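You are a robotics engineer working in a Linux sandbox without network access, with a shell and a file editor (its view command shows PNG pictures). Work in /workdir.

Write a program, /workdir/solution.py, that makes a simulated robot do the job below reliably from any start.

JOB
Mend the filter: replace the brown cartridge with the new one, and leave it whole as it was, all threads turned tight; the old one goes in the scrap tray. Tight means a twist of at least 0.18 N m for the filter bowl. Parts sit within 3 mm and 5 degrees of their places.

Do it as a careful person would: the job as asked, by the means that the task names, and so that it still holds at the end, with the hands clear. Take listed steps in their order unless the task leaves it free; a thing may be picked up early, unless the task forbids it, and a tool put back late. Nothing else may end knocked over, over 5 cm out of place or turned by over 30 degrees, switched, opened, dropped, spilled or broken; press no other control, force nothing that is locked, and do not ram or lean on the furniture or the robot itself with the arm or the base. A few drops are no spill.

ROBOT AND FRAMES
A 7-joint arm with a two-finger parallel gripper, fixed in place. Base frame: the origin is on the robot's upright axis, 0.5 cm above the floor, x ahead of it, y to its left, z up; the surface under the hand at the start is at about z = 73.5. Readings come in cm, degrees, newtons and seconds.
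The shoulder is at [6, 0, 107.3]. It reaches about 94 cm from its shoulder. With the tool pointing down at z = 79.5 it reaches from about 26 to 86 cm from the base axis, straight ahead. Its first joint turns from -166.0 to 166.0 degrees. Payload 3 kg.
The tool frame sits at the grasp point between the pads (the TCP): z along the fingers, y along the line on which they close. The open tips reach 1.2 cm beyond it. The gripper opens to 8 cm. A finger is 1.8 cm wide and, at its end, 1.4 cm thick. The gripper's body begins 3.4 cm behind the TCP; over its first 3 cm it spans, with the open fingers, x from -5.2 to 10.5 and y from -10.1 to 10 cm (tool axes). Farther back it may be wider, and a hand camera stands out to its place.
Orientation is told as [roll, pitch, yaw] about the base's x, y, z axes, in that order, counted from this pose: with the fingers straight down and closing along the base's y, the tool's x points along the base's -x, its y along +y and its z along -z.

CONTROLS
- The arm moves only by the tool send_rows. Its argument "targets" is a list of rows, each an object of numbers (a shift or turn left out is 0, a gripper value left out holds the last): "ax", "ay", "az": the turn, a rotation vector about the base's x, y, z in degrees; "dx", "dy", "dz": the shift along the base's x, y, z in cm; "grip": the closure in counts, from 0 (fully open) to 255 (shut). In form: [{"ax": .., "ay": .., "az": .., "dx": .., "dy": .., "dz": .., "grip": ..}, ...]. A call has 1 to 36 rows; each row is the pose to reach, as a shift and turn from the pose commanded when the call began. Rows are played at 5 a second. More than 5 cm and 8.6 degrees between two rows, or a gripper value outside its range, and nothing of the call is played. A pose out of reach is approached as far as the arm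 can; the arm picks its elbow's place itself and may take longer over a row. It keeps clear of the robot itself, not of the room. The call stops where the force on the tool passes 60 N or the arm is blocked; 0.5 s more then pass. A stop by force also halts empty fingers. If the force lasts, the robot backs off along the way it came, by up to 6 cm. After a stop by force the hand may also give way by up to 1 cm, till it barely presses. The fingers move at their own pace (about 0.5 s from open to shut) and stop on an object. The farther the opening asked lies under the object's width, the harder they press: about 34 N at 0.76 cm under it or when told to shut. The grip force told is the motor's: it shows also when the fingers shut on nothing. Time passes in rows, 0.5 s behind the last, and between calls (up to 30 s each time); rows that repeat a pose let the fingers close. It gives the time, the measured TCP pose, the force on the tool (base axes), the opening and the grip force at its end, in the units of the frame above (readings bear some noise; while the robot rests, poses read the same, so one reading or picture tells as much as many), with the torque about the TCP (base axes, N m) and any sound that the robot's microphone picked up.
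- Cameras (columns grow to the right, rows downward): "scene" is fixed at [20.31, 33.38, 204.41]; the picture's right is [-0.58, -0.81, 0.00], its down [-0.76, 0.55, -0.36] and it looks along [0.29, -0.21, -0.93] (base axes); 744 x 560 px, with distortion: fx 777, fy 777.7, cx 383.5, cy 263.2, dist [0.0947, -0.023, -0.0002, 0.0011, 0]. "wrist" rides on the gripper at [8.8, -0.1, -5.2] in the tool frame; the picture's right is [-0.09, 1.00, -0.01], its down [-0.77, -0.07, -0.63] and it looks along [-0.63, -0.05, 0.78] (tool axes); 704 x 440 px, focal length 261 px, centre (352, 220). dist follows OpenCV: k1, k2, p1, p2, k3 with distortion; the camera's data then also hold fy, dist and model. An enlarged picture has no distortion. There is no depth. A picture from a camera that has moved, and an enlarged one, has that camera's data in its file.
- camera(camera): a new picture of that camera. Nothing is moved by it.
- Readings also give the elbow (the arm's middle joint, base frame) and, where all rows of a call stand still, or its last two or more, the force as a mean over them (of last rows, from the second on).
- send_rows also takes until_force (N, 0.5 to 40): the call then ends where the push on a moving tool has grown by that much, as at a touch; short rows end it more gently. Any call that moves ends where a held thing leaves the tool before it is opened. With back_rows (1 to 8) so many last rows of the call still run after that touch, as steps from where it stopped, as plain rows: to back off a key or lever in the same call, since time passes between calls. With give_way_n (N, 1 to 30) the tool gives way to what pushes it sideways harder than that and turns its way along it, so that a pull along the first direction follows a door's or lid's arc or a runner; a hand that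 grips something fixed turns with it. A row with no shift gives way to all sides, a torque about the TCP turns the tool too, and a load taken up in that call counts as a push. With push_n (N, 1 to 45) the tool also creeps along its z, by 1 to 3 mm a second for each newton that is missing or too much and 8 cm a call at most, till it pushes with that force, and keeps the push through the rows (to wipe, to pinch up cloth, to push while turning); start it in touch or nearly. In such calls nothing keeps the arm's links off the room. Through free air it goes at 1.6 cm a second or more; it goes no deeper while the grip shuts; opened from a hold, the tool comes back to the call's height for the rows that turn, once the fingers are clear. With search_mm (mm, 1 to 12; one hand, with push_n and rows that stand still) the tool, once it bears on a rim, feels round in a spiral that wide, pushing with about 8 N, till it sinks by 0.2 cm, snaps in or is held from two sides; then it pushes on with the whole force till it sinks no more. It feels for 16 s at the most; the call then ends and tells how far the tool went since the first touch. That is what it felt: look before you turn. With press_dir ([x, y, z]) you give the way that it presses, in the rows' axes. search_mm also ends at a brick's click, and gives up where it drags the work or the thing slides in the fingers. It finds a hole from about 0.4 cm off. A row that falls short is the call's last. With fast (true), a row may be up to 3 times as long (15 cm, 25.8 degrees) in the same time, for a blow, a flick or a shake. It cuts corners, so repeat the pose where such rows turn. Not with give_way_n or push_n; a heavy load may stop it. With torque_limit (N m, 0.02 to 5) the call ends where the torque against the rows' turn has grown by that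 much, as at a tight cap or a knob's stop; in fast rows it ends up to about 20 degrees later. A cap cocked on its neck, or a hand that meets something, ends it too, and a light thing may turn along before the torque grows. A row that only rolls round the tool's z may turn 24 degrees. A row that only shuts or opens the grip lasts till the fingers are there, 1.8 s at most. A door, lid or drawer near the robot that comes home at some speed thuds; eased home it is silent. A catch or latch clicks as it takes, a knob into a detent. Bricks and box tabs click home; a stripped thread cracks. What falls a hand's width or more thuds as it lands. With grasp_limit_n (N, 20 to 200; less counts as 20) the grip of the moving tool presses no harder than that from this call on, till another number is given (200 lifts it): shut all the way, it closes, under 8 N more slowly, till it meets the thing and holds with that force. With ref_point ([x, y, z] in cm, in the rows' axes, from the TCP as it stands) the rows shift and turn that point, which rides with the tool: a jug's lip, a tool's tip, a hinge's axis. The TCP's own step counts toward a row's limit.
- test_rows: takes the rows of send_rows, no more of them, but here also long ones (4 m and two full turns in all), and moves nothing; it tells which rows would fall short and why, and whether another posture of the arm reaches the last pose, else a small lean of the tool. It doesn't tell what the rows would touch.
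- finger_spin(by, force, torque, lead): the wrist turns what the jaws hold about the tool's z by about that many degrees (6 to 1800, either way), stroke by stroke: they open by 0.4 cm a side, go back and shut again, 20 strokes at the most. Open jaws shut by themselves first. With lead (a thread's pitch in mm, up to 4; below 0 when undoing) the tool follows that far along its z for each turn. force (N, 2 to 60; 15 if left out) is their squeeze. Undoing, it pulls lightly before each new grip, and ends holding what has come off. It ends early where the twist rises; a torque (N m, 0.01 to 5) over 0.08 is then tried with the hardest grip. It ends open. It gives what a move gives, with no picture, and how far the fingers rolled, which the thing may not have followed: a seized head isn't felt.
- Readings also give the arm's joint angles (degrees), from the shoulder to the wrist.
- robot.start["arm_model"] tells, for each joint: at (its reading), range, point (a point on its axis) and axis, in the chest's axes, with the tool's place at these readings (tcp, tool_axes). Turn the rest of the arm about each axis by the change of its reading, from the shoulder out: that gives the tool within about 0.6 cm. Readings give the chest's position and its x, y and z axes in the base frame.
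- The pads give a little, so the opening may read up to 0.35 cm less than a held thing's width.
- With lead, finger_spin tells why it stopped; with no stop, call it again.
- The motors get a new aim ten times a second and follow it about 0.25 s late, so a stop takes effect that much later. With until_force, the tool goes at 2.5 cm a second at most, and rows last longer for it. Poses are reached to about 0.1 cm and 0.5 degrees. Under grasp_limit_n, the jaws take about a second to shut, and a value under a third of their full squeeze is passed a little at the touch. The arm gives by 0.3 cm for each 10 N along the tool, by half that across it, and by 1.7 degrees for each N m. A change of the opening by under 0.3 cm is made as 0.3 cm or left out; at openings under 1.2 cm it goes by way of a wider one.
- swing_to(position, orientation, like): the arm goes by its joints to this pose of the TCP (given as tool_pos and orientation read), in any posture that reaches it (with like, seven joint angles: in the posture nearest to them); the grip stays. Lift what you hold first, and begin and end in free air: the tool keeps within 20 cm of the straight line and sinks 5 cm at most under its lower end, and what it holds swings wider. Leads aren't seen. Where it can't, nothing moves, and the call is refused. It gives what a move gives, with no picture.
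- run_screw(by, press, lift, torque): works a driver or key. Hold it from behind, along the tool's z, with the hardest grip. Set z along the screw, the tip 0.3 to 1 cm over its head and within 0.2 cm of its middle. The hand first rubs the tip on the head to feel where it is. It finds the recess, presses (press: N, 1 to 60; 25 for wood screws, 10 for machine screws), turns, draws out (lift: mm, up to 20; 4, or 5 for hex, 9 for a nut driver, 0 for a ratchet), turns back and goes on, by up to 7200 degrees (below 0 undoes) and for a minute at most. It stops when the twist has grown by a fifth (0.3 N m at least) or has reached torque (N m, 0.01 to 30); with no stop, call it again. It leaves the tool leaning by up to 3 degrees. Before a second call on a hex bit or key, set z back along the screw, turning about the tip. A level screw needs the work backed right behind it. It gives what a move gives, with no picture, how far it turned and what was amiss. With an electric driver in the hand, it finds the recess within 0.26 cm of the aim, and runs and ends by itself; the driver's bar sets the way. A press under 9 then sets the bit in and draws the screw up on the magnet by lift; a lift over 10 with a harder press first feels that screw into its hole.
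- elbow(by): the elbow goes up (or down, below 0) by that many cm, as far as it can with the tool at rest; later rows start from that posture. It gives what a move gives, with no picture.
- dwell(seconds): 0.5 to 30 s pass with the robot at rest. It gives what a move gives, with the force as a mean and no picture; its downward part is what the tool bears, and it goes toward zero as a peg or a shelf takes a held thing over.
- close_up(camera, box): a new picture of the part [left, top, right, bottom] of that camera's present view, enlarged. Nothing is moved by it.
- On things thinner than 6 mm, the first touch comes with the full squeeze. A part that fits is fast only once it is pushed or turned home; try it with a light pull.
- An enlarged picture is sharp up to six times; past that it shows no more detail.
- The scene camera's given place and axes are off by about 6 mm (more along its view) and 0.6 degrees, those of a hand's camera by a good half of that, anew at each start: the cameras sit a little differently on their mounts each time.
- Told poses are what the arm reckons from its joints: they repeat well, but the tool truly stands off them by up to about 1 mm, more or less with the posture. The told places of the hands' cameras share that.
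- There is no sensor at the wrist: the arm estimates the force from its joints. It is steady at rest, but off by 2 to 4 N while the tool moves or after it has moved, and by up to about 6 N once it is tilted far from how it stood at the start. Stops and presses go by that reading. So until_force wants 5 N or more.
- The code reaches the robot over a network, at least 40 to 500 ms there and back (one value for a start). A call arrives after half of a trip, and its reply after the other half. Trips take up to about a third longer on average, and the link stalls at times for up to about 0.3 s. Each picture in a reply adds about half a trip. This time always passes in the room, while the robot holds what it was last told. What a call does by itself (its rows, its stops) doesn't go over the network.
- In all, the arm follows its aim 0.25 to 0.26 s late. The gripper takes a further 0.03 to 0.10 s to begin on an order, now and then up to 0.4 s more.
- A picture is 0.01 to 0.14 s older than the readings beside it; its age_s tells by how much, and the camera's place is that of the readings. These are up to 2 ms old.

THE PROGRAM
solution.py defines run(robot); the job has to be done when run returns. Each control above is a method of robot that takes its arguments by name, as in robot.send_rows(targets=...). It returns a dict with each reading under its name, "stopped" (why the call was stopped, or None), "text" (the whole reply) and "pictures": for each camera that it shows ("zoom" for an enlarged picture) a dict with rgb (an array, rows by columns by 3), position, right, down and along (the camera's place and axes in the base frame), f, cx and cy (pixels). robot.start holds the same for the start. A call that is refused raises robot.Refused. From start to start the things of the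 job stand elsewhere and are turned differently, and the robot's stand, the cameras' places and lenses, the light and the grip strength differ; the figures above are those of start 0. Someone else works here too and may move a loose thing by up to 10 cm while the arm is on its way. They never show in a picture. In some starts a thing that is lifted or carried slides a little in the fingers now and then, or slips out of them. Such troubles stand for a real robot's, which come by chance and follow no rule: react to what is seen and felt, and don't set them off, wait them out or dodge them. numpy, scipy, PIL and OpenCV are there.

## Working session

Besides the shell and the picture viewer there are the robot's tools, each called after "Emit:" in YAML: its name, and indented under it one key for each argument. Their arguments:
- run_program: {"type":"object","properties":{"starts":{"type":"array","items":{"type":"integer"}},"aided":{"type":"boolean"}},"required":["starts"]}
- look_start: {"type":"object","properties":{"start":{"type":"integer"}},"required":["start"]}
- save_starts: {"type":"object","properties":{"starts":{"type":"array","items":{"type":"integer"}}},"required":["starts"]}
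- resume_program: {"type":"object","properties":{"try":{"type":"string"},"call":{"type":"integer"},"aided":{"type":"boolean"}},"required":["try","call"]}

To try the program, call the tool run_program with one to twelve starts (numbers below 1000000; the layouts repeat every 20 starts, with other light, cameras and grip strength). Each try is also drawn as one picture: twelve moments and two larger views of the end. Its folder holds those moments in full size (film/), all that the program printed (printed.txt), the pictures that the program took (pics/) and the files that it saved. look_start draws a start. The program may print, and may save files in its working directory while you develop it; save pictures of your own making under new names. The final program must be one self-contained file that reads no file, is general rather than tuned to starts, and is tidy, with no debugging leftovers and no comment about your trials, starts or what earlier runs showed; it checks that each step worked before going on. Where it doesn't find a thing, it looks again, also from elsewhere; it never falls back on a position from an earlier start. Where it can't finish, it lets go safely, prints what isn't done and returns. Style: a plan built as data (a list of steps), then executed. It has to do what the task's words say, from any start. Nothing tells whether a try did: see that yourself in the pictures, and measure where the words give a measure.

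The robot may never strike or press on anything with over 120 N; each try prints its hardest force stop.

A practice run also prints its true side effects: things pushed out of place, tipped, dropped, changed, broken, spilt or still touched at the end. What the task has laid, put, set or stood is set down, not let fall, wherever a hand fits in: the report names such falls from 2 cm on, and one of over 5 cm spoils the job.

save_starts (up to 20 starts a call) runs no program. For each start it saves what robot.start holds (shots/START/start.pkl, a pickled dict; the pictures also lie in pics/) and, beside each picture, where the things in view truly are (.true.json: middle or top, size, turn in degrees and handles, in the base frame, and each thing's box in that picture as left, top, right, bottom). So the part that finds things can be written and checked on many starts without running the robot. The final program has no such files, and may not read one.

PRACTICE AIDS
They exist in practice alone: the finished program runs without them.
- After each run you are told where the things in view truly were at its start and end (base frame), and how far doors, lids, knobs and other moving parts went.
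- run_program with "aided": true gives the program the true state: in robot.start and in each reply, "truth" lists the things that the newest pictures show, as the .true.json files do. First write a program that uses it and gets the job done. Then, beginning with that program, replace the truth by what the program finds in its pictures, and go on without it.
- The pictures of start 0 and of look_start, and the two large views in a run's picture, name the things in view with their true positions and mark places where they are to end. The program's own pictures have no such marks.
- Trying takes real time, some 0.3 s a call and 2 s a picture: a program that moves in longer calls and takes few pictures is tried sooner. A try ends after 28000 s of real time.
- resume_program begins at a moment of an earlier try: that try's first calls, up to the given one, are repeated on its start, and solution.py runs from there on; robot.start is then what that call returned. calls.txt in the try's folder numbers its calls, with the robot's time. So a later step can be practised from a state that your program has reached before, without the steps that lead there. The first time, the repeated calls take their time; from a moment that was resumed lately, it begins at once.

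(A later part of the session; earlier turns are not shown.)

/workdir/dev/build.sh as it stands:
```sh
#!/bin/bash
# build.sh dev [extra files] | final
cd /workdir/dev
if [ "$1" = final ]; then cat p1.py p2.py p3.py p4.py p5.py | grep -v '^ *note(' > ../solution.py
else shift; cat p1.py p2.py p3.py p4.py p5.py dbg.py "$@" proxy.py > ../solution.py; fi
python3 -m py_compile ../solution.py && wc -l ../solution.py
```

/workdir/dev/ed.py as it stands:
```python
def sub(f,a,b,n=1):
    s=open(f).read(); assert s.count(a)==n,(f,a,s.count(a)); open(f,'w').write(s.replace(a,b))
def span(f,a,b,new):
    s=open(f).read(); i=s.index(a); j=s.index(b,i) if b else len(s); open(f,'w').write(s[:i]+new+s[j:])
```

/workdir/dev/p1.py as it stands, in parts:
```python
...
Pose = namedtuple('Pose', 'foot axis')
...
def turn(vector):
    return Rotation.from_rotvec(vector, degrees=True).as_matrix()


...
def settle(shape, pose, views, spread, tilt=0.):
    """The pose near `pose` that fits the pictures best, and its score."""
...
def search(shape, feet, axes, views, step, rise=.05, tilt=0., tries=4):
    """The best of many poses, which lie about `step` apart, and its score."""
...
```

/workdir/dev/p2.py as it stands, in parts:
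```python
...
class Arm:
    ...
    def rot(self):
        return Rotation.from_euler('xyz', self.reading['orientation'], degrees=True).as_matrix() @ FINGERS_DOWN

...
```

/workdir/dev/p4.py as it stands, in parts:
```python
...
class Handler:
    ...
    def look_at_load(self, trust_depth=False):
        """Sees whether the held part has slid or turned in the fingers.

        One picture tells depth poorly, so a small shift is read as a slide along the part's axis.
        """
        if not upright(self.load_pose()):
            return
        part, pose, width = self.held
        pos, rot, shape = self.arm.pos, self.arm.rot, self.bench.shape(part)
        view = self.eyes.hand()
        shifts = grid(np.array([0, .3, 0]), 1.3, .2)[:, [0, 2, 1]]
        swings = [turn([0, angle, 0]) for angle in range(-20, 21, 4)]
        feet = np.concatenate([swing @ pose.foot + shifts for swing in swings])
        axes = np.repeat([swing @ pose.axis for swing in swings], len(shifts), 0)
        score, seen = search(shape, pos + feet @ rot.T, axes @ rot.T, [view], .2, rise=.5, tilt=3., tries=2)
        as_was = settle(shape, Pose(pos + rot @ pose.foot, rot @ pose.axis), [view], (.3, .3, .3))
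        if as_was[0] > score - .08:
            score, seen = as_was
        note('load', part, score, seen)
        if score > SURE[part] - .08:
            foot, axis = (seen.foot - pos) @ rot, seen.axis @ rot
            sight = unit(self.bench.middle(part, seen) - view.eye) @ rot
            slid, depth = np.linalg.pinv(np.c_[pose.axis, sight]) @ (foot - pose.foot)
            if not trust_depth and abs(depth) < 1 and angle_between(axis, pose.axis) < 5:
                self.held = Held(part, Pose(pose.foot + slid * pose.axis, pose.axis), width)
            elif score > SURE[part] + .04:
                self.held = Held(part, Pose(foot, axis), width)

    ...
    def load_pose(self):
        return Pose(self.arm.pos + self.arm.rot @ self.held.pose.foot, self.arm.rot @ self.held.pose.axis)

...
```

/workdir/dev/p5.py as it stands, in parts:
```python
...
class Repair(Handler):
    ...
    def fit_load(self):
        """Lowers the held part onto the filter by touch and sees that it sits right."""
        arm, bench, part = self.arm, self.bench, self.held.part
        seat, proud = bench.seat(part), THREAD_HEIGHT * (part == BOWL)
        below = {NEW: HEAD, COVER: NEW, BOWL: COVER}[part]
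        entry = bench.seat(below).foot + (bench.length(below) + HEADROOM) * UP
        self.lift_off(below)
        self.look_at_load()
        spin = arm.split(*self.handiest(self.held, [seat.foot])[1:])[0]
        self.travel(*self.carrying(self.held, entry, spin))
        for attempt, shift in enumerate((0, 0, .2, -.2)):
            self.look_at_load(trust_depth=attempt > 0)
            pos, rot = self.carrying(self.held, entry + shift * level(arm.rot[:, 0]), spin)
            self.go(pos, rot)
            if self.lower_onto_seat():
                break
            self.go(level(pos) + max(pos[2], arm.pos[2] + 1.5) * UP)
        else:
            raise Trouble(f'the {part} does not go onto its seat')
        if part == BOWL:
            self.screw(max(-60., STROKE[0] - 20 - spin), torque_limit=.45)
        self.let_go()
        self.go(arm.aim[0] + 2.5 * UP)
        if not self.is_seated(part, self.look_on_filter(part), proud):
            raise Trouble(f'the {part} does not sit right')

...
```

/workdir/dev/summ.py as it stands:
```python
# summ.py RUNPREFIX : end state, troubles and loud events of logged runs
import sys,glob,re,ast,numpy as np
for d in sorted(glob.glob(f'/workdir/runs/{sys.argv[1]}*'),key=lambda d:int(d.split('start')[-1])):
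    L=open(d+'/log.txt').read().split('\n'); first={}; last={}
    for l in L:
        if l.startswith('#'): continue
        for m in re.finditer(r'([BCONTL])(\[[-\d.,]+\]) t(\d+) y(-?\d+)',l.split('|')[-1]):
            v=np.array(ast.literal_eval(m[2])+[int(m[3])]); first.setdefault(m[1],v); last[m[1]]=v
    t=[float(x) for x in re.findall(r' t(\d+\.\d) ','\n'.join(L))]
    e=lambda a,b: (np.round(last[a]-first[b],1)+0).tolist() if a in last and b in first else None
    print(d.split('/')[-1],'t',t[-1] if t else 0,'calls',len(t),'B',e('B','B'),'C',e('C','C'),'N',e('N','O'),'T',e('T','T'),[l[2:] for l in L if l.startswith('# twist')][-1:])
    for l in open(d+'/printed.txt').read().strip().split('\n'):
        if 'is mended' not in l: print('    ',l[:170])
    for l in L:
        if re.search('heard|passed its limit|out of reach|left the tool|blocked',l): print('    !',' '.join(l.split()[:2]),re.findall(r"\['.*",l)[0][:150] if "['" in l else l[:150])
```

```bash
cd /workdir/dev && cat > /tmp/e.py <<'EOF'
from ed import *
sub('p4.py','''        swings = [turn([0, angle, 0]) for angle in range(-20, 21, 4)]
        feet = np.concatenate([swing @ pose.foot + shifts for swing in swings])
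        axes = np.repeat([swing @ pose.axis for swing in swings], len(shifts), 0)
        score, seen = search(shape, pos + feet @ rot.T, axes @ rot.T, [view], .2, rise=.5, tilt=3., tries=2)
        as_was = settle(shape, Pose(pos + rot @ pose.foot, rot @ pose.axis), [view], (.3, .3, .3))
        if as_was[0] > score - .08:
            score, seen = as_was
''','''        score, seen = settle(shape, self.load_pose(), [view], (.3, .3, .3))
        for angles, tilt, lead in (([0], 0., .08), (range(-20, 21, 4), 3., .17)):
            swings = [turn([0, angle, 0]) for angle in angles]
            feet = np.concatenate([swing @ pose.foot + shifts for swing in swings])
            axes = np.repeat([swing @ pose.axis for swing in swings], len(shifts), 0)
            other = search(shape, pos + feet @ rot.T, axes @ rot.T, [view], .2, rise=.5, tilt=tilt, tries=2)
            if other[0] > score + lead:
                score, seen = other
''',1)
sub('p5.py','''        for attempt, shift in enumerate((0, 0, .2, -.2)):
            self.look_at_load(trust_depth=attempt > 0)''','''        for failures, shift in enumerate((0, 0, .2, -.2)):
            self.look_at_load(trust_depth=failures > 0)''',1)
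EOF
PYTHONPATH=. python3 /tmp/e.py && ./build.sh dev
```

```text
1654 ../solution.py
```

Emit:
run_program:
  starts: [68,80,81,82,83,84,85,86,87,88,89,90]
  aided: true

```text
start 68: the program ran to its end; ended at 595 s after 294 calls; force stops 0; side effects: none; picture: runs/039_start68/film.png
truly, at the start (base frame, cm): new cartridge middle [78.6, 26.2, 77.5], turned -41.0 degrees; cartridge cover middle [66.5, 39.4, 86.0], turned -46.0 degrees; filter bowl middle [66.5, 39.4, 83.8], turned -46.0 degrees; brown cartridge middle [66.5, 39.4, 81.6], turned -46.0 degrees; scrap tray top [49.1, 55.9, 74.0], turned -47.0 degrees
truly, at the end (base frame, cm): new cartridge middle [66.6, 39.5, 81.6], turned -167.0 degrees; cartridge cover middle [66.5, 39.5, 86.0], turned -41.0 degrees; filter bowl middle [66.5, 39.4, 83.8], turned -34.0 degrees; brown cartridge middle [49.2, 56.1, 77.9], turned -12.0 degrees; scrap tray top [49.1, 55.9, 74.0], turned -47.0 degrees; scrap tray middle [49.1, 55.9, 75.3], turned -47.0 degrees
Trying to put the new cartridge in: the new cartridge is not where it was.
Trying to put the new cartridge in: the new cartridge does not sit right.
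The filter is mended.

start 80: the program ran to its end; ended at 493 s after 277 calls; force stops 0; side effects: none; picture: runs/039_start80/film.png
truly, at the start (base frame, cm): new cartridge middle [70.5, -9.7, 77.0], turned -154.0 degrees; cartridge cover middle [64.8, 6.4, 84.6], turned -77.0 degrees; filter bowl middle [64.8, 6.4, 82.6], turned -77.0 degrees; brown cartridge middle [64.8, 6.4, 80.7], turned -77.0 degrees; scrap tray top [57.8, 31.0, 73.9], turned -89.0 degrees; scrap tray middle [57.8, 31.0, 75.2], turned -89.0 degrees
truly, at the end (base frame, cm): new cartridge middle [64.8, 6.4, 80.7], turned -164.0 degrees; cartridge cover middle [64.8, 6.4, 84.6], turned -76.0 degrees; filter bowl middle [64.8, 6.4, 82.6], turned -153.0 degrees; brown cartridge middle [58.0, 31.0, 77.4], turned -82.0 degrees; scrap tray top [57.8, 31.0, 73.9], turned -89.0 degrees; scrap tray middle [57.8, 31.0, 75.2], turned -89.0 degrees
Trying to put the new cartridge in: the new cartridge is not where it was.
The filter is mended.

start 81: the program ran to its end; ended at 650 s after 348 calls; force stops 0; side effects: fl bowl on the floor; picture: runs/039_start81/film.png
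truly, at the start (base frame, cm): new cartridge middle [49.5, -44.3, 78.1], turned -69.0 degrees; cartridge cover middle [58.4, -24.1, 86.2], turned -104.0 degrees; filter bowl middle [58.4, -24.1, 84.2], turned -104.0 degrees; brown cartridge middle [58.4, -24.1, 82.1], turned -104.0 degrees; scrap tray top [61.7, 0.4, 74.8], turned -117.0 degrees
truly, at the end (base frame, cm): new cartridge middle [58.3, -24.1, 82.1], turned -44.0 degrees; cartridge cover middle [58.4, -24.2, 86.2], turned -81.0 degrees; brown cartridge middle [62.0, 0.5, 78.5], turned -69.0 degrees; scrap tray top [61.7, 0.4, 74.8], turned -117.0 degrees; scrap tray middle [61.7, 0.4, 76.2], turned -117.0 degrees
Trying to put the bowl back on: the filter bowl slipped out of the fingers.
Trying to put the bowl back on: the filter bowl is not where it was.
Trying to put the bowl back on: the arm was stopped: stopped in row 3: the force on the tool changed by as much as was asked; the commanded pose now lies on the row's line, as far along as the tool got.
Trying to put the bowl back on: the arm was stopped: stopped in row 3: the force on the tool changed by as much as was asked; the commanded pose now lies on the row's line, as far along as the tool got.
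Trying to put the bowl back on: the arm was stopped: stopped in row 3: the force on the tool changed by as much as was asked; the commanded pose now lies on the row's line, as far along as the tool got.
Trying to put the bowl back on: the arm was stopped: stopped in row 3: the force on the tool changed by as much as was asked; the commanded pose now lies on the row's line, as far along as the tool got.
Trying to put the bowl back on: the filter bowl is nowhere to be seen.
Trying to put the bowl back on: the filter bowl is nowhere to be seen.
Not done: put the bowl back on; screw the bowl tight; see that the brown cartridge is still in the tray; move the hand clear.

start 82: the program ran to its end; ended at 506 s after 265 calls; force stops 0; side effects: none; picture: runs/039_start82/film.png
truly, at the start (base frame, cm): new cartridge middle [67.5, 19.5, 78.2], turned -11.0 degrees; cartridge cover middle [60.3, 43.8, 85.8], turned -50.0 degrees; filter bowl middle [60.3, 43.8, 83.9], turned -50.0 degrees; brown cartridge middle [60.3, 43.8, 81.9], turned -50.0 degrees; scrap tray top [43.0, 61.1, 75.1], turned -59.0 degrees
truly, at the end (base frame, cm): new cartridge middle [60.4, 43.8, 81.9], turned 25.0 degrees; cartridge cover middle [60.4, 43.8, 85.8], turned -42.0 degrees; filter bowl middle [60.3, 43.8, 83.9], turned -112.0 degrees; brown cartridge middle [43.1, 61.2, 78.6], turned -49.0 degrees; scrap tray top [43.0, 61.1, 75.1], turned -59.0 degrees; scrap tray middle [43.0, 61.1, 76.5], turned -59.0 degrees; leaflet middle [77.5, 59.2, 87.0], turned -51.0 degrees
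The filter is mended.

start 83: the program ran to its end; ended at 455 s after 266 calls; force stops 0; side effects: none; picture: runs/039_start83/film.png
truly, at the start (base frame, cm): new cartridge middle [82.5, 7.2, 77.9], turned -119.0 degrees; cartridge cover middle [74.5, 24.0, 86.7], turned -55.0 degrees; filter bowl middle [74.5, 24.0, 84.4], turned -55.0 degrees; brown cartridge middle [74.5, 24.0, 82.2], turned -55.0 degrees; scrap tray top [62.8, 42.9, 74.3], turned -39.0 degrees
truly, at the end (base frame, cm): new cartridge middle [74.4, 24.0, 82.2], turned -75.0 degrees; cartridge cover middle [74.3, 24.0, 86.7], turned -55.0 degrees; filter bowl middle [74.5, 24.0, 84.4], turned -99.0 degrees; brown cartridge middle [62.8, 42.9, 78.3], turned -57.0 degrees; scrap tray top [62.8, 42.9, 74.3], turned -39.0 degrees; scrap tray middle [62.8, 42.9, 75.6], turned -39.0 degrees; leaflet middle [94.3, 33.4, 87.1], turned -59.0 degrees
The filter is mended.

start 84: the program ran to its end; ended at 435 s after 258 calls; force stops 0; side effects: none; picture: runs/039_start84/film.png
truly, at the start (base frame, cm): new cartridge middle [74.0, 31.4, 77.7], turned 158.0 degrees; cartridge cover middle [62.8, 30.8, 86.0], turned -58.0 degrees; filter bowl middle [62.8, 30.8, 83.8], turned -58.0 degrees; brown cartridge middle [62.8, 30.8, 81.7], turned -58.0 degrees; scrap tray top [51.8, 51.1, 74.3], turned -56.0 degrees
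truly, at the end (base frame, cm): new cartridge middle [62.8, 30.8, 81.7], turned 177.0 degrees; cartridge cover middle [62.9, 30.9, 86.0], turned -57.0 degrees; filter bowl middle [62.8, 30.8, 83.8], turned 13.0 degrees; brown cartridge middle [51.8, 51.3, 78.1], turned -33.0 degrees; scrap tray top [51.8, 51.1, 74.3], turned -56.0 degrees; scrap tray middle [51.8, 51.1, 75.7], turned -56.0 degrees
The filter is mended.

start 85: the program ran to its end; ended at 777 s after 373 calls; force stops 0; side effects: none; picture: runs/039_start85/film.png
truly, at the start (base frame, cm): new cartridge middle [78.7, 23.2, 77.1], turned -103.0 degrees; cartridge cover middle [60.6, 36.7, 85.3], turned -41.0 degrees; filter bowl middle [60.6, 36.7, 83.2], turned -41.0 degrees; brown cartridge middle [60.6, 36.7, 81.1], turned -41.0 degrees; scrap tray top [40.0, 53.1, 73.8], turned -27.0 degrees
truly, at the end (base frame, cm): new cartridge middle [60.6, 36.8, 81.1], turned -126.0 degrees; cartridge cover middle [60.6, 36.7, 85.3], turned -122.0 degrees; filter bowl middle [60.6, 36.7, 83.2], turned -132.0 degrees; brown cartridge middle [40.1, 53.3, 77.5], turned -48.0 degrees; scrap tray top [39.9, 53.1, 73.8], turned -27.0 degrees; scrap tray middle [39.9, 53.1, 75.2], turned -27.0 degrees
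Trying to take the cover off and stand it aside: the cartridge cover slipped out of the fingers.
Trying to put the new cartridge in: the new cartridge is not where it was.
Trying to put the bowl back on: the filter bowl slipped out of the fingers.
Trying to put the bowl back on: the filter bowl slipped out of the fingers.
The filter is mended.

start 86: the program ran to its end; ended at 473 s after 279 calls; force stops 0; side effects: none; picture: runs/039_start86/film.png
truly, at the start (base frame, cm): new cartridge middle [77.7, 6.2, 77.1], turned 1.0 degrees; cartridge cover middle [75.8, 27.3, 84.7], turned -54.0 degrees; filter bowl middle [75.8, 27.3, 82.8], turned -54.0 degrees; brown cartridge middle [75.8, 27.3, 80.8], turned -54.0 degrees; scrap tray top [60.6, 45.0, 74.1], turned -55.0 degrees
truly, at the end (base frame, cm): new cartridge middle [75.7, 27.4, 80.8], turned -13.0 degrees; cartridge cover middle [75.8, 27.4, 84.7], turned -104.0 degrees; filter bowl middle [75.8, 27.3, 82.8], turned -86.0 degrees; brown cartridge middle [60.7, 45.0, 77.5], turned -16.0 degrees; scrap tray top [60.6, 45.0, 74.1], turned -55.0 degrees; scrap tray middle [60.6, 45.0, 75.4], turned -55.0 degrees
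Trying to put the cover back on: the cartridge cover is not where it was.
The filter is mended.

start 87: the program ran to its end; ended at 419 s after 250 calls; force stops 0; side effects: none; picture: runs/039_start87/film.png
truly, at the start (base frame, cm): new cartridge middle [74.3, -1.4, 78.1], turned -101.0 degrees; cartridge cover middle [62.6, -3.6, 85.9], turned -90.0 degrees; filter bowl middle [62.6, -3.6, 83.9], turned -90.0 degrees; brown cartridge middle [62.6, -3.6, 81.9], turned -90.0 degrees; scrap tray top [63.4, 21.7, 74.9], turned -109.0 degrees
truly, at the end (base frame, cm): new cartridge middle [62.6, -3.6, 81.9], turned -104.0 degrees; cartridge cover middle [62.6, -3.6, 85.9], turned -90.0 degrees; filter bowl middle [62.6, -3.6, 83.9], turned 167.0 degrees; brown cartridge middle [63.6, 21.7, 78.5], turned -61.0 degrees; scrap tray top [63.4, 21.7, 74.9], turned -109.0 degrees; scrap tray middle [63.4, 21.7, 76.3], turned -109.0 degrees
The filter is mended.

start 88: the program ran to its end; ended at 469 s after 264 calls; force stops 0; side effects: none; picture: runs/039_start88/film.png
truly, at the start (base frame, cm): new cartridge middle [78.6, 26.2, 77.5], turned -41.0 degrees; cartridge cover middle [66.5, 39.4, 86.0], turned -46.0 degrees; filter bowl middle [66.5, 39.4, 83.8], turned -46.0 degrees; brown cartridge middle [66.5, 39.4, 81.6], turned -46.0 degrees; scrap tray top [49.1, 55.9, 74.0], turned -47.0 degrees
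truly, at the end (base frame, cm): new cartridge middle [66.6, 39.4, 81.6], turned -28.0 degrees; cartridge cover middle [66.5, 39.3, 86.0], turned -40.0 degrees; filter bowl middle [66.5, 39.4, 83.8], turned 17.0 degrees; brown cartridge middle [49.0, 56.0, 77.9], turned -11.0 degrees; scrap tray top [49.1, 55.9, 74.0], turned -47.0 degrees; scrap tray middle [49.1, 55.9, 75.3], turned -47.0 degrees
Trying to put the bowl back on: the filter bowl slipped out of the fingers.
The filter is mended.

start 89: the program ran to its end; ended at 699 s after 459 calls; force stops 0; side effects: fl bowl on the floor; picture: runs/039_start89/film.png
truly, at the start (base frame, cm): new cartridge middle [59.8, 27.1, 77.5], turned 118.0 degrees; cartridge cover middle [53.2, 42.0, 85.6], turned -46.0 degrees; filter bowl middle [53.2, 42.0, 83.5], turned -46.0 degrees; brown cartridge middle [53.2, 42.0, 81.5], turned -46.0 degrees; scrap tray top [35.9, 57.3, 74.2], turned -41.0 degrees; scrap tray middle [35.9, 57.3, 75.6], turned -41.0 degrees
truly, at the end (base frame, cm): new cartridge middle [53.2, 42.0, 81.5], turned 124.0 degrees; cartridge cover middle [53.2, 41.9, 85.6], turned -38.0 degrees; brown cartridge middle [36.0, 57.4, 77.9], turned 9.0 degrees; scrap tray top [35.9, 57.3, 74.2], turned -41.0 degrees; scrap tray middle [35.9, 57.3, 75.6], turned -41.0 degrees
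Trying to put the bowl back on: the filter bowl slipped out of the fingers.
Trying to put the bowl back on: the filter bowl is nowhere to be seen.
Trying to put the bowl back on: the filter bowl is nowhere to be seen.
Trying to put the bowl back on: the hand has no room or reach to take the filter bowl.
Trying to put the bowl back on: the filter bowl is nowhere to be seen.
Trying to put the bowl back on: the filter bowl is nowhere to be seen.
Trying to put the bowl back on: the filter bowl is nowhere to be seen.
Trying to put the bowl back on: the filter bowl is nowhere to be seen.
Not done: put the bowl back on; screw the bowl tight; see that the brown cartridge is still in the tray; move the hand clear.

start 90: the program ran to its end; ended at 562 s after 290 calls; force stops 0; side effects: none; picture: runs/039_start90/film.png
truly, at the start (base frame, cm): new cartridge middle [47.3, -48.2, 78.0], turned 79.0 degrees; cartridge cover middle [55.4, -30.3, 85.6], turned -101.0 degrees; filter bowl middle [55.4, -30.3, 83.6], turned -101.0 degrees; brown cartridge middle [55.4, -30.3, 81.7], turned -101.0 degrees; scrap tray top [61.0, -4.5, 74.9], turned -106.0 degrees
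truly, at the end (base frame, cm): new cartridge middle [55.5, -30.4, 81.7], turned 97.0 degrees; cartridge cover middle [55.4, -30.4, 85.6], turned -120.0 degrees; filter bowl middle [55.4, -30.3, 83.6], turned -99.0 degrees; brown cartridge middle [61.4, -4.6, 78.4], turned -76.0 degrees; scrap tray top [61.1, -4.5, 74.9], turned -106.0 degrees; scrap tray middle [61.1, -4.5, 76.4], turned -106.0 degrees
Trying to put the cover back on: the cartridge cover is not where it was.
The filter is mended.
```

```bash
cd /workdir && python3 dev/summ.py 039; cat dev/lg.sh; grep -n "left the tool" runs/039_start81/log.txt runs/039_start89/log.txt | cut -c1-80
```

```text
039_start68 t 594.8 calls 300 B [0.0, 0.0, 0.0, 0.0] C [0.0, 0.1, 0.0, 0.0] N [0.1, 0.1, 0.0, 0.0] T [0.0, 0.0, 0.0, 0.0] ['twist 0.94 0.12 ']
     Trying to put the new cartridge in: the new cartridge is not where it was.
     Trying to put the new cartridge in: the new cartridge does not sit right.
039_start80 t 492.7 calls 280 B [0.0, 0.0, 0.0, 0.0] C [0.0, 0.0, 0.0, 0.0] N [0.0, 0.0, 0.0, 0.0] T [0.0, 0.0, 0.0, 0.0] ['twist 0.9 0.08 ']
     Trying to put the new cartridge in: the new cartridge is not where it was.
039_start81 t 0.0 calls 334 B [-2.0, 3.3, -81.0, 90.0] C [0.0, -0.1, 0.0, 0.0] N [-0.1, 0.0, 0.0, 0.0] T [0.0, 0.0, 0.0, 0.0] []
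     Trying to put the bowl back on: the filter bowl slipped out of the fingers.
     Trying to put the bowl back on: the filter bowl is not where it was.
     Trying to put the bowl back on: the arm was stopped: stopped in row 3: the force on the tool changed by as much as was asked; the commanded pose now lies on the row's lin
     Trying to put the bowl back on: the arm was stopped: stopped in row 3: the force on the tool changed by as much as was asked; the commanded pose now lies on the row's lin
     Trying to put the bowl back on: the arm was stopped: stopped in row 3: the force on the tool changed by as much as was asked; the commanded pose now lies on the row's lin
     Trying to put the bowl back on: the arm was stopped: stopped in row 3: the force on the tool changed by as much as was asked; the commanded pose now lies on the row's lin
     Trying to put the bowl back on: the filter bowl is nowhere to be seen.
     Trying to put the bowl back on: the filter bowl is nowhere to be seen.
     Not done: put the bowl back on; screw the bowl tight; see that the brown cartridge is still in the tray; move the hand clear.
    ! 203 install/fit_load/travel ['stopped in row 6: the held thing left the tool; the commanded pose is now the me'] | N[58.5,-24.1,82.1] t0 y-64 C[58.5,-24.1,86.2] t0 y-101 B[52.1,-
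    ! 254 _run_code/make_safe/rise ['heard: thud, thud, thud'] | B[56.4,-20.8,3.2] t90 y-26
039_start82 t 505.7 calls 267 B [0.0, 0.0, 0.0, 0.0] C [0.1, 0.0, 0.0, 0.0] N [0.1, 0.0, 0.0, 0.0] T [0.0, 0.0, 0.0, 0.0] ['twist 0.75 -0.04 ']
039_start83 t 454.6 calls 267 B [0.0, 0.0, 0.0, 0.0] C [-0.2, 0.0, 0.0, 0.0] N [-0.1, 0.0, 0.0, 0.0] T [0.0, 0.0, 0.0, 0.0] ['twist 0.94 0.08 ']
039_start84 t 435.2 calls 259 B [0.0, 0.0, 0.0, 0.0] C [0.1, 0.1, 0.0, 0.0] N [0.0, 0.0, 0.0, 0.0] T [0.0, 0.0, 0.0, 0.0] ['twist 1.02 0.36 ']
039_start85 t 776.4 calls 379 B [0.0, 0.0, 0.0, 0.0] C [0.0, 0.0, 0.0, 0.0] N [0.0, 0.1, 0.0, 0.0] T [-0.1, 0.0, 0.0, 0.0] ['twist 1.17 -0.12 ']
     Trying to take the cover off and stand it aside: the cartridge cover slipped out of the fingers.
     Trying to put the new cartridge in: the new cartridge is not where it was.
     Trying to put the bowl back on: the filter bowl slipped out of the fingers.
     Trying to put the bowl back on: the filter bowl slipped out of the fingers.
    ! 100 park/set_down/travel ['stopped in row 5: the held thing left the tool; the commanded pose is now the me'] | C[61.5,22.7,74.7] t1 y-53
    ! 208 install/fit_load/travel ['stopped in row 6: the held thing left the tool; the commanded pose is now the me'] | B[47.7,39.0,77.3] t104 y10 O[40.1,53.3,77.5] t0 y-48 T[39.9,53.
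    ! 265 install/fit_load/travel ['stopped in row 6: the held thing left the tool; the commanded pose is now the me'] | B[62.5,20.6,76.2] t90 y-137
039_start86 t 472.8 calls 282 B [0.0, 0.0, 0.0, 0.0] C [0.0, 0.1, 0.0, 0.0] N [-0.1, 0.1, 0.0, 0.0] T [0.0, 0.0, 0.0, 0.0] ['twist 1.06 0.23 ']
     Trying to put the cover back on: the cartridge cover is not where it was.
039_start87 t 419.4 calls 251 B [0.0, 0.0, 0.0, 0.0] C [0.0, 0.0, 0.0, 0.0] N [0.0, 0.0, 0.0, 0.0] T [0.0, 0.0, 0.0, 0.0] ['twist 0.84 -0.06 ']
039_start88 t 468.6 calls 265 B [0.0, 0.0, 0.0, 0.0] C [0.0, -0.1, 0.0, 0.0] N [0.1, 0.0, 0.0, 0.0] T [0.0, 0.0, 0.0, 0.0] ['twist 0.97 0.15 ']
     Trying to put the bowl back on: the filter bowl slipped out of the fingers.
    ! 189 install/fit_load/travel ['stopped in row 6: the held thing left the tool; the commanded pose is now the me'] | B[63.2,25.9,79.6] t0 y-179
039_start89 t 0.0 calls 409 B [-27.5, -100.5, -80.8, 90.0] C [0.0, -0.1, 0.0, 1.0] N [0.0, 0.0, 0.0, 0.0] T [0.0, 0.0, 0.0, 0.0] []
     Trying to put the bowl back on: the filter bowl slipped out of the fingers.
     Trying to put the bowl back on: the filter bowl is nowhere to be seen.
     Trying to put the bowl back on: the filter bowl is nowhere to be seen.
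     Trying to put the bowl back on: the hand has no room or reach to take the filter bowl.
     Trying to put the bowl back on: the filter bowl is nowhere to be seen.
     Trying to put the bowl back on: the filter bowl is nowhere to be seen.
     Trying to put the bowl back on: the filter bowl is nowhere to be seen.
     Trying to put the bowl back on: the filter bowl is nowhere to be seen.
     Not done: put the bowl back on; screw the bowl tight; see that the brown cartridge is still in the tray; move the hand clear.
    ! 196 install/fit_load/travel ['stopped in row 6: the held thing left the tool; the commanded pose is now the me'] | B[61.0,21.1,76.8] t92 y-51
    ! 197 travel/check/wait ['heard: thud'] | B[71.9,-8.0,9.4] t32 y31
039_start90 t 561.8 calls 292 B [0.0, 0.0, 0.0, 0.0] C [0.0, -0.1, 0.0, 0.0] N [0.1, -0.1, 0.0, 0.0] T [0.1, 0.0, 0.0, 0.0] ['twist 0.66 0.13 ']
     Trying to put the cover back on: the cartridge cover is not where it was.
#!/bin/bash
# lg.sh RUN from to
awk -v a=$2 -v b=$3 '{if ($1 ~ /^[0-9]+$/) n=$1; if (n>=a && n<=b) print}' /workdir/runs/$1/log.txt | sed -E 's/_run_module_as_main\/|_run_code\///g; s/ j7:[-0-9.]+//; s/; the com[^]]*//; s/the force on the tool changed by as much as was asked/touch/; s/cartridge cover/C/; s/brown cartridge/O/; s/new cartridge/N/; s/filter bowl/B/; s/camera camer=//' | cut -c1-240
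runs/039_start81/log.txt:266:203 install/fit_load/travel  n=13 t372.7 [48.91,-24
runs/039_start89/log.txt:258:196 install/fit_load/travel  n=11 t308.2 [48.76,34.
```

View /workdir/runs/039_start81/film.png

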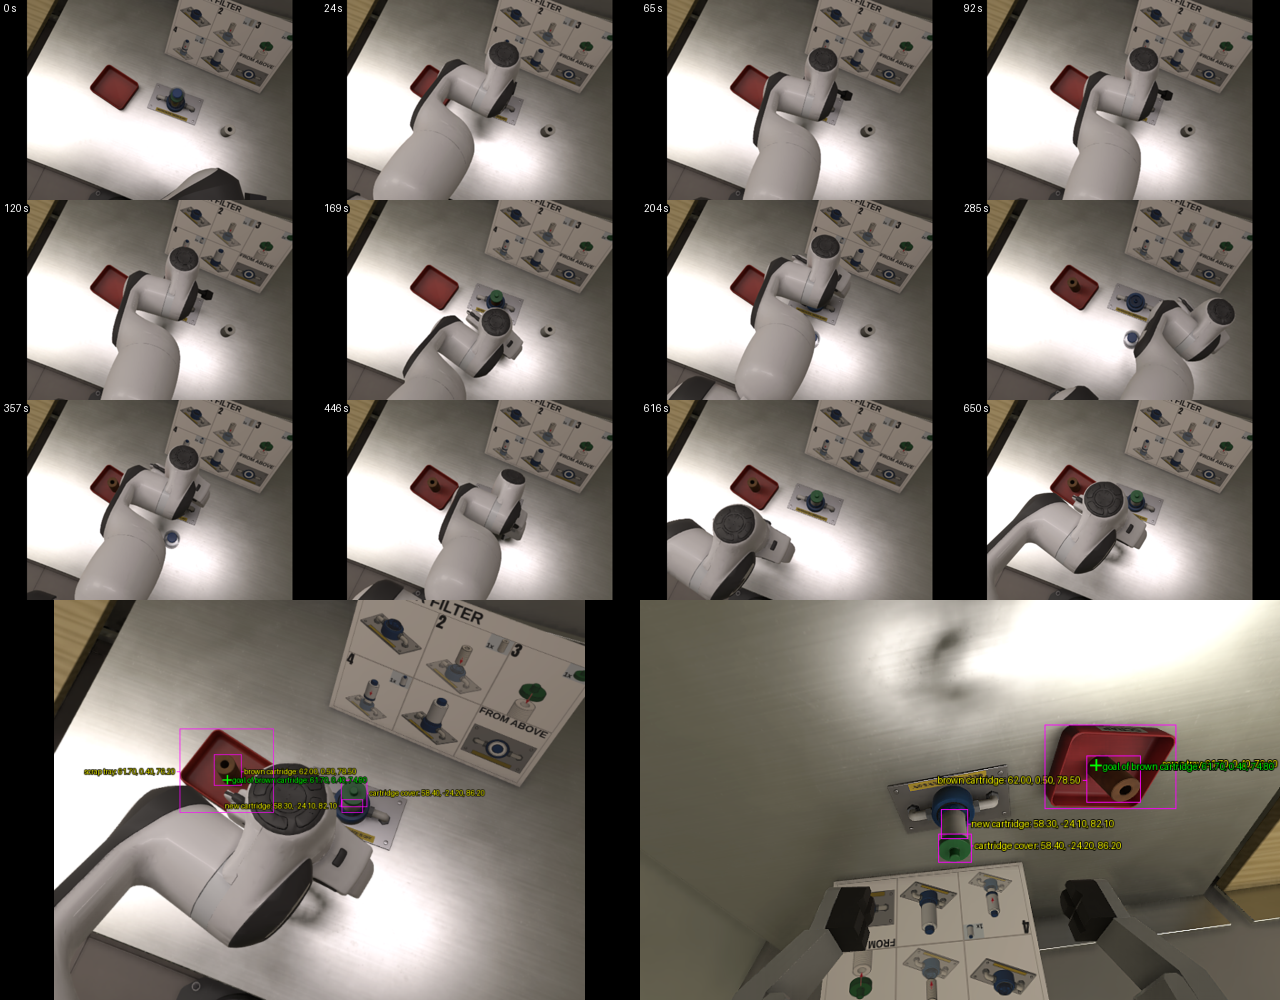

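```bash
cd /workdir && dev/lg.sh 039_start81 198 256
```

```text
198 install/pick_up/grasp  until=8 n=4 t365.5 [43.62,-24.08,85.81] [-0.1,0.1,-32.6] F[-1.4,0.1,1.2] Tz0.24 w6.84 g0.0 | 
199 grasp/see_again/hand wrist | 
# near B 0.49 P([43.62, -24.07, 74.48] t0.0 b0) err [0.02,0.03,0.18] tt0
200 pick_up/grasp/grip  grasp=30 n=1 t368.6 [43.61,-24.08,85.81] [-0.1,0.1,-32.6] F[-1.5,0.0,1.4] Tz0.23 w3.31 g26.0 | 
201 fit_load/lift_off/rise  until=20 grasp=30 n=2 t370.0 [43.62,-24.07,87.32] [-0.1,0.1,-32.6] F[0.1,-0.2,-2.3] Tz-0.13 w3.31 g26.0 | B[43.6,-24.1,81.6] t0 y127
202 fit_load/look_at_load/hand wrist | 
# load B 0.49 P([43.63, -24.1, 75.98] t0.1 b57) err [0.03,0.01,0.18] tt0
203 install/fit_load/travel  n=13 t372.7 [48.91,-24.45,93.85] [-0.2,-0.1,-29.7] F[1.9,-2.0,-0.2] Tz-0.15 w1.57 g0.0 ['stopped in row 6: the held thing left the tool] | N[58.5,-24.1,82.1] t0 y-64 C[58.5,-24.1,86.2] t0 y-101 B[52.1,-25.2,80.7
204 travel/check/wait dwell secon=2 t375.5 [48.88,-24.45,93.86] [-0.2,-0.1,-29.7] F[1.0,-1.8,0.5] Tz-0.02 w0.0 g41.1 | 
205 make_safe/grip  grasp=30 n=1 t376.7 [48.88,-24.45,93.86] [-0.2,-0.1,-29.7] F[1.1,-1.7,0.5] Tz-0.02 w1.51 g0.1 | 
206 make_safe/rise  until=15 n=2 t379.1 [48.84,-24.41,97.88] [-0.2,-0.1,-29.7] F[0.1,-0.5,0.0] Tz-0.17 w1.51 g0.0 | 
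207 take_stock/withdraw/travel  n=6 t381.1 [43.85,-17.45,104.38] [-0.2,-0.2,-24.7] F[-0.6,1.3,0.6] Tz0.13 w1.51 g0.1 | 
208 take_stock/hand wrist | 
# near O 0.7 P([62.23, 0.54, 74.82] t0.0 b0) err [0.23,0.04,0.07] tt0
209 locate/lookouts/travel  n=6 t383.9 [37.02,-13.79,104.35] [-0.1,-0.1,-23.7] F[0.3,1.7,-1.5] Tz-0.01 w1.51 g0.0 | 
210 locate/lookouts/hand wrist | 
211 locate/lookouts/travel  n=5 t386.2 [33.66,-19.71,104.37] [0.2,-0.1,-35.3] F[0.8,0.1,-0.4] Tz-0.08 w1.51 g0.1 | 
212 locate/lookouts/hand wrist | 
# anywhere B [0.02,0.21,0.38] P([74.85, -32.17, 77.51] t91.2 b166) err [17.12,-5.59,-3.3] tt35
# pick B 51.56 P([74.85, -32.17, 77.51] t91.2 b166) err [17.12,-5.59,-3.3] tt35
213 pick_up/grasp/grip  grasp=30 n=1 t390.8 [33.67,-19.69,104.37] [0.1,-0.1,-35.2] F[0.8,0.2,-0.4] Tz-0.08 w7.97 g0.1 | 
214 pick_up/grasp/travel  n=17 t395.1 [66.34,-30.12,87.87] [-0.2,3.2,-13.7] F[0.7,1.5,0.3] Tz-0.08 w7.97 g0.0 | 
215 pick_up/grasp/travel  until=15 n=2 t398.3 [66.36,-30.08,81.81] [-0.2,3.2,-13.8] F[1.5,0.7,1.1] Tz0.03 w7.97 g0.2 | 
216 grasp/see_again/hand wrist | 
# near B 0.0 None 
217 make_safe/grip  grasp=30 n=1 t399.9 [66.37,-30.06,81.83] [-0.1,3.2,-13.8] F[1.4,0.6,0.9] Tz0.01 w7.97 g0.1 | 
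218 make_safe/rise  until=15 n=2 t402.3 [66.3,-30.07,85.85] [-0.1,3.2,-13.8] F[0.8,-2.2,-1.3] Tz-0.21 w7.97 g0.1 | 
219 take_stock/withdraw/travel  n=16 t406.3 [43.78,-17.39,104.41] [0.1,-0.1,-24.7] F[-1.4,-0.1,2.1] Tz0.0 w7.97 g0.1 | 
220 take_stock/hand wrist | 
# near O 0.7 P([62.25, 0.55, 74.8] t0.0 b0) err [0.25,0.05,0.05] tt0
221 locate/lookouts/travel  n=8 t409.2 [56.46,-20.28,104.4] [0.1,0.1,-22.1] F[-0.4,-1.5,0.0] Tz0.0 w7.97 g0.0 | 
222 locate/lookouts/hand wrist | 
223 locate/lookouts/travel  n=6 t411.9 [53.23,-27.38,104.38] [0.1,-0.1,-30.2] F[0.1,-0.7,0.4] Tz0.11 w7.97 g0.1 | 
224 locate/lookouts/hand wrist | 
# anywhere B [0.02,0.34,0.29] P([54.7, -25.42, 74.09] t0.0 b0) err [2.6,-0.22,-0.81] tt35
225 locate/lookouts/travel  n=9 t416.5 [45.41,-14.13,104.42] [0.2,-0.2,-19.7] F[-0.7,-2.1,0.9] Tz0.0 w7.97 g0.1 | 
226 locate/lookouts/hand wrist | 
227 locate/lookouts/travel  n=5 t418.8 [42.3,-20.79,104.35] [0.1,0.0,-29.7] F[-0.2,0.8,1.2] Tz-0.02 w7.97 g0.0 | 
228 locate/lookouts/hand wrist | 
# anywhere B [0.02,0.26,0.45] P([37.73, -20.93, 77.28] t85.8 b-17) err [-8.87,2.49,-2.99] tt35
# pick B 20.85 P([37.73, -20.93, 77.28] t85.8 b-17) err [-8.87,2.49,-2.99] tt35
229 pick_up/grasp/grip  grasp=30 n=1 t422.7 [42.32,-20.75,104.36] [0.0,0.0,-29.7] F[-0.1,1.0,1.3] Tz-0.03 w7.97 g0.1 | 
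230 pick_up/grasp/travel  n=11 t425.7 [45.94,-23.59,90.36] [0.2,26.8,-17.8] F[-0.9,-0.8,0.0] Tz-0.14 w7.97 g0.1 | 
231 pick_up/grasp/travel  until=15 n=3 t429.9 [46.27,-23.82,83.63] [-0.3,25.2,-18.3] F[-0.6,-1.6,1.2] Tz-0.05 w7.97 g0.0 ['stopped in row 3: touch] | N[58.5,-24.1,82.1] t1 y-61 C[58.6,-24.1,86.3] t1 y-97 B[52.2,-25.3,80.7] t37 y130
232 make_safe/grip  grasp=30 n=1 t430.9 [46.26,-23.81,83.63] [-0.3,25.4,-18.3] F[-0.7,-1.7,1.7] Tz-0.07 w7.97 g0.1 | 
233 make_safe/rise  until=15 n=2 t433.3 [46.26,-23.82,87.58] [-0.3,25.6,-18.2] F[0.1,0.5,-3.8] Tz-0.21 w7.97 g0.0 | 
234 take_stock/withdraw/travel  n=12 t436.5 [43.84,-17.45,104.36] [0.0,0.7,-24.9] F[0.9,-1.0,0.8] Tz-0.11 w7.97 g0.0 | 
235 take_stock/hand wrist | 
# near O 0.7 P([62.29, 0.6, 74.76] t0.0 b0) err [0.29,0.1,0.01] tt0
# near B 0.47 P([37.89, -20.56, 77.1] t84.5 b-18) err [-8.83,2.91,-3.04] tt37
# pick B 20.85 P([37.73, -20.93, 77.28] t85.8 b-17) err [-8.97,2.59,-2.99] tt37
236 pick_up/grasp/grip  grasp=30 n=1 t439.0 [43.84,-17.45,104.34] [0.0,0.7,-24.9] F[0.9,-1.0,0.9] Tz-0.11 w7.97 g0.0 | 
237 pick_up/grasp/travel  n=9 t441.6 [45.99,-23.57,90.35] [0.2,27.5,-17.6] F[-0.7,-0.8,-0.6] Tz-0.07 w7.97 g0.0 | 
238 pick_up/grasp/travel  until=15 n=3 t445.6 [46.1,-23.68,83.83] [0.2,26.3,-17.8] F[0.0,-0.5,5.8] Tz-0.09 w7.97 g0.0 ['stopped in row 3: touch] | N[58.5,-24.1,82.1] t0 y-61 C[58.5,-24.1,86.2] t0 y-97 B[52.1,-25.4,80.7] t37 y131
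239 make_safe/grip  grasp=30 n=1 t446.6 [46.08,-23.66,83.88] [0.1,27.0,-17.9] F[0.7,-1.4,5.8] Tz-0.09 w7.97 g0.2 | 
240 make_safe/rise  until=15 n=2 t449.0 [46.02,-23.51,87.74] [0.2,27.6,-17.7] F[0.7,-1.0,-1.5] Tz-0.29 w7.97 g0.1 | B[52.1,-25.3,80.7] t36 y130
241 take_stock/withdraw/travel  n=12 t452.3 [43.79,-17.31,104.35] [-0.1,1.5,-24.7] F[2.0,-2.1,0.3] Tz-0.09 w7.97 g0.0 | 
242 take_stock/hand wrist | 
# near O 0.71 P([62.23, 0.51, 74.83] t0.0 b0) err [0.23,0.01,0.08] tt0
# near B 0.47 P([37.87, -20.62, 77.08] t84.1 b-16) err [-8.69,3.05,-3.02] tt36
# pick B 20.85 P([37.73, -20.93, 77.28] t85.8 b-17) err [-8.87,2.59,-2.99] tt36
243 pick_up/grasp/grip  grasp=30 n=1 t454.7 [43.79,-17.32,104.35] [-0.1,1.6,-24.6] F[2.1,-2.1,0.3] Tz-0.09 w7.97 g0.0 | 
244 pick_up/grasp/travel  n=9 t457.4 [45.91,-23.53,90.3] [-0.3,28.3,-17.9] F[1.5,-1.1,0.8] Tz-0.1 w7.97 g0.1 | 
245 pick_up/grasp/travel  until=15 n=3 t461.5 [46.21,-23.72,83.82] [-0.5,26.6,-18.0] F[-2.6,-0.7,4.2] Tz-0.23 w7.97 g0.1 ['stopped in row 3: touch] | N[58.5,-24.1,82.1] t0 y-60 C[58.5,-24.1,86.3] t0 y-96 B[52.2,-25.5,80.6] t37 y131
246 make_safe/grip  grasp=30 n=1 t462.5 [46.2,-23.71,83.82] [-0.5,26.8,-18.1] F[-2.6,-0.3,3.4] Tz-0.21 w7.97 g0.1 | 
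247 make_safe/rise  until=15 n=2 t464.9 [46.22,-23.69,87.81] [-0.5,26.9,-18.1] F[-0.8,-0.8,-2.1] Tz-0.2 w7.97 g0.1 | C[58.5,-24.1,86.2] t0 y-96
248 take_stock/withdraw/travel  n=12 t468.1 [43.86,-17.35,104.43] [-0.1,0.3,-24.9] F[0.1,-0.6,0.0] Tz0.03 w7.97 g0.1 | 
249 take_stock/hand wrist | 
# near O 0.71 P([62.26, 0.55, 74.81] t0.0 b0) err [0.26,0.05,0.06] tt0
# near B 0.44 P([37.55, -22.1, 77.09] t84.2 b-8) err [-8.94,2.57,-2.92] tt37
# pick B 20.85 P([37.73, -20.93, 77.28] t85.8 b-17) err [-8.97,2.79,-2.89] tt37
250 pick_up/grasp/grip  grasp=30 n=1 t470.6 [43.86,-17.36,104.42] [-0.1,0.4,-24.9] F[0.1,-0.7,-0.1] Tz0.03 w7.97 g0.0 | 
251 pick_up/grasp/travel  n=9 t473.3 [46.04,-23.55,90.38] [0.0,27.6,-17.7] F[-0.7,-0.4,-2.4] Tz-0.14 w7.97 g0.0 | 
252 pick_up/grasp/travel  until=15 n=3 t477.3 [46.14,-23.62,83.73] [-0.1,27.1,-17.8] F[-1.4,-1.4,-0.4] Tz-0.14 w7.97 g0.0 ['stopped in row 3: touch] | N[58.3,-24.1,82.1] t0 y-44 C[58.4,-24.2,86.2] t0 y-81 B[46.8,-37.1,77.4] t92 y173
253 make_safe/grip  grasp=30 n=1 t478.3 [46.06,-23.55,83.74] [-0.1,27.2,-17.8] F[-1.1,-1.9,-1.4] Tz-0.22 w7.97 g0.0 | B[26.2,-63.7,77.2] t90 y-127
254 make_safe/rise  until=15 n=2 t480.7 [46.03,-23.55,87.72] [-0.1,27.2,-17.8] F[0.3,-0.4,-3.7] Tz-0.22 w7.97 g0.1 ['heard: thud, thud, thud'] | B[56.4,-20.8,3.2] t90 y-26
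255 take_stock/withdraw/travel  n=12 t483.9 [43.73,-17.4,104.38] [0.1,0.4,-24.9] F[-0.6,-1.4,0.2] Tz-0.06 w7.97 g0.0 | 
256 take_stock/hand wrist | 
# near O 0.71 P([62.27, 0.54, 74.81] t0.0 b0) err [0.27,0.04,0.06] tt0
# near B 0.0 P([37.12, -23.33, 77.43] t87.3 b6) err [-13.52,-1.89,74.5] tt90
```

```bash
cd /workdir && dev/lg.sh 039_start89 190 200; dev/lg.sh 039_start88 184 191; dev/lg.sh 039_start85 203 210;  dev/lg.sh 039_start85 260 267
```

```text
190 install/pick_up/grasp  n=1 t300.3 [45.66,29.57,89.15] [-0.2,0.2,36.7] F[-0.2,-0.9,2.9] Tz-0.01 w6.75 g0.2 | 
191 install/pick_up/grasp  until=8 n=4 t302.5 [45.68,29.55,85.18] [-0.2,0.2,36.7] F[0.6,-0.2,0.3] Tz0.07 w6.75 g0.1 | 
192 grasp/see_again/hand wrist | 
# near B 0.55 P([45.71, 29.53, 74.06] t0.0 b0) err [-0.09,-0.07,0.26] tt0
193 pick_up/grasp/grip  grasp=30 n=1 t304.9 [45.69,29.55,85.21] [-0.2,0.2,36.2] F[0.7,0.4,0.3] Tz0.13 w3.25 g28.2 | B[45.8,29.6,79.6] t0 y17
194 fit_load/lift_off/rise  until=20 grasp=30 n=2 t306.1 [45.67,29.54,86.72] [-0.2,0.1,36.2] F[1.1,0.6,1.5] Tz-0.31 w3.25 g27.7 | B[45.8,29.6,81.1] t0 y17
195 fit_load/look_at_load/hand wrist | 
# load B 0.58 P([45.73, 29.56, 75.57] t0.2 b152) err [-0.09,-0.02,0.17] tt0
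196 install/fit_load/travel  n=11 t308.2 [48.76,34.25,94.6] [-0.3,-0.1,38.4] F[-0.5,-1.9,2.0] Tz-0.16 w0.76 g0.1 ['stopped in row 6: the held thing left the tool] | B[61.0,21.1,76.8] t92 y-51
197 travel/check/wait dwell secon=2 t310.8 [48.76,34.25,94.6] [-0.3,0.0,38.4] F[-1.1,-1.7,1.9] Tz-0.2 w0.0 g0.1 ['heard: thud'] | B[71.9,-8.0,9.4] t32 y31
198 make_safe/grip  grasp=30 n=1 t311.8 [48.76,34.25,94.61] [-0.3,0.0,38.4] F[-1.1,-1.7,1.7] Tz-0.2 w1.5 g0.1 | B[56.0,-22.5,2.7] t90 y50
199 make_safe/rise  until=15 n=2 t314.0 [48.73,34.22,98.57] [-0.3,-0.1,38.4] F[1.8,-1.4,0.8] Tz-0.35 w1.5 g0.1 | B[36.3,-45.9,2.7] t90 y50
200 take_stock/withdraw/travel  n=6 t315.8 [41.21,31.27,104.06] [0.1,-0.1,41.5] F[-0.3,-0.3,0.9] Tz-0.19 w1.5 g0.1 | B[27.7,-56.2,2.7] t90 y-130
184 install/pick_up/grasp  until=8 n=4 t309.7 [61.62,24.36,85.16] [0.1,0.4,24.0] F[1.4,-0.3,0.3] Tz0.16 w6.93 g0.1 | 
185 grasp/see_again/hand wrist | 
# near B 0.49 P([61.55, 24.37, 73.74] t0.0 b0) err [-0.05,-0.03,0.14] tt0
186 pick_up/grasp/grip  grasp=30 n=1 t312.4 [61.61,24.36,85.17] [0.1,0.4,23.6] F[0.6,-0.3,-0.1] Tz0.14 w3.5 g26.8 | 
187 fit_load/lift_off/rise  until=20 grasp=30 n=2 t313.7 [61.55,24.35,86.64] [0.1,0.4,23.6] F[1.0,0.0,-3.7] Tz-0.16 w3.5 g27.5 | B[61.5,24.3,81.1] t0 y179
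188 fit_load/look_at_load/hand wrist | 
# load B 0.47 P([61.57, 24.33, 75.23] t0.1 b-66) err [0.07,0.02,0.13] tt0
189 install/fit_load/travel  n=13 t315.9 [63.73,29.55,91.07] [-0.1,0.5,27.4] F[0.9,-0.7,-1.5] Tz0.0 w1.78 g0.1 ['stopped in row 6: the held thing left the tool] | B[63.2,25.9,79.6] t0 y-179
190 travel/check/wait dwell secon=2 t318.6 [63.73,29.55,91.06] [-0.1,0.5,27.4] F[1.3,-1.0,-1.1] Tz0.03 w0.0 g27.0 | 
191 make_safe/grip  grasp=30 n=1 t319.8 [63.73,29.55,91.06] [-0.1,0.5,27.4] F[1.4,-1.0,-1.0] Tz0.03 w1.5 g0.0 | 
203 install/pick_up/grasp  until=8 n=4 t413.6 [48.19,29.2,84.91] [0.0,0.1,34.6] F[0.6,1.9,0.9] Tz0.19 w6.77 g0.0 | 
204 grasp/see_again/hand wrist | 
# near B 0.52 P([48.2, 29.19, 73.54] t0.0 b0) err [0.0,-0.01,0.14] tt0
205 pick_up/grasp/grip  grasp=30 n=1 t417.4 [48.18,29.19,84.92] [0.1,0.1,34.6] F[0.7,1.8,0.9] Tz0.21 w3.37 g25.4 | 
206 fit_load/lift_off/rise  until=20 grasp=30 n=2 t418.9 [48.16,29.2,86.35] [0.0,0.1,34.6] F[-0.5,2.1,-2.7] Tz-0.09 w3.37 g25.3 | B[48.2,29.2,80.6] t0 y12
207 fit_load/look_at_load/hand wrist | B[48.2,29.2,80.7] t0 y12
# load B 0.55 P([48.17, 29.21, 75.03] t0.0 b-145) err [-0.03,0.01,0.13] tt0
208 install/fit_load/travel  n=12 t422.0 [52.92,32.08,94.17] [0.0,-0.1,34.7] F[-0.3,0.5,-0.5] Tz-0.19 w1.78 g0.0 ['stopped in row 6: the held thing left the tool] | B[47.7,39.0,77.3] t104 y10 O[40.1,53.3,77.5] t0 y-48 T[39.9,53.1,75.2] t0 y
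209 travel/check/wait dwell secon=2 t425.0 [52.93,32.09,94.17] [-0.1,0.0,34.6] F[-0.4,0.6,-0.5] Tz-0.06 w0.0 g49.7 | B[45.4,38.2,76.2] t90 y-1
210 make_safe/grip  grasp=30 n=1 t426.4 [52.93,32.09,94.17] [-0.1,0.0,34.6] F[-0.4,0.4,-0.5] Tz-0.06 w1.49 g0.1 | 
260 install/pick_up/grasp  until=8 n=4 t528.6 [53.42,24.31,84.89] [0.1,0.2,27.2] F[-1.9,2.0,0.1] Tz0.08 w6.8 g0.2 | 
261 grasp/see_again/hand wrist | 
# near B 0.57 P([53.4, 24.33, 73.56] t0.0 b0) err [-0.0,-0.07,0.16] tt0
262 pick_up/grasp/grip  grasp=30 n=1 t532.4 [53.41,24.32,84.91] [0.1,0.1,27.1] F[-1.9,1.8,0.1] Tz0.08 w3.37 g25.7 | 
263 fit_load/lift_off/rise  until=20 grasp=30 n=2 t533.9 [53.38,24.3,86.43] [0.1,0.1,27.1] F[-1.0,2.1,-3.4] Tz-0.09 w3.37 g25.6 | B[53.4,24.4,80.7] t0 y-144
264 fit_load/look_at_load/hand wrist | 
# load B 0.58 P([53.39, 24.37, 75.02] t0.1 b-62) err [-0.01,-0.04,0.12] tt0
265 install/fit_load/travel  n=11 t536.9 [56.49,28.91,94.81] [0.2,0.3,29.8] F[0.3,-0.2,0.0] Tz0.11 w1.58 g0.0 ['stopped in row 6: the held thing left the tool] | B[62.5,20.6,76.2] t90 y-137
266 travel/check/wait dwell secon=2 t539.8 [56.51,28.89,94.83] [0.2,0.3,29.9] F[0.0,0.7,0.2] Tz0.01 w0.0 g49.8 | 
267 make_safe/grip  grasp=30 n=1 t541.2 [56.51,28.89,94.83] [0.2,0.3,29.9] F[0.0,0.6,0.2] Tz0.01 w1.49 g0.0 | 
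```

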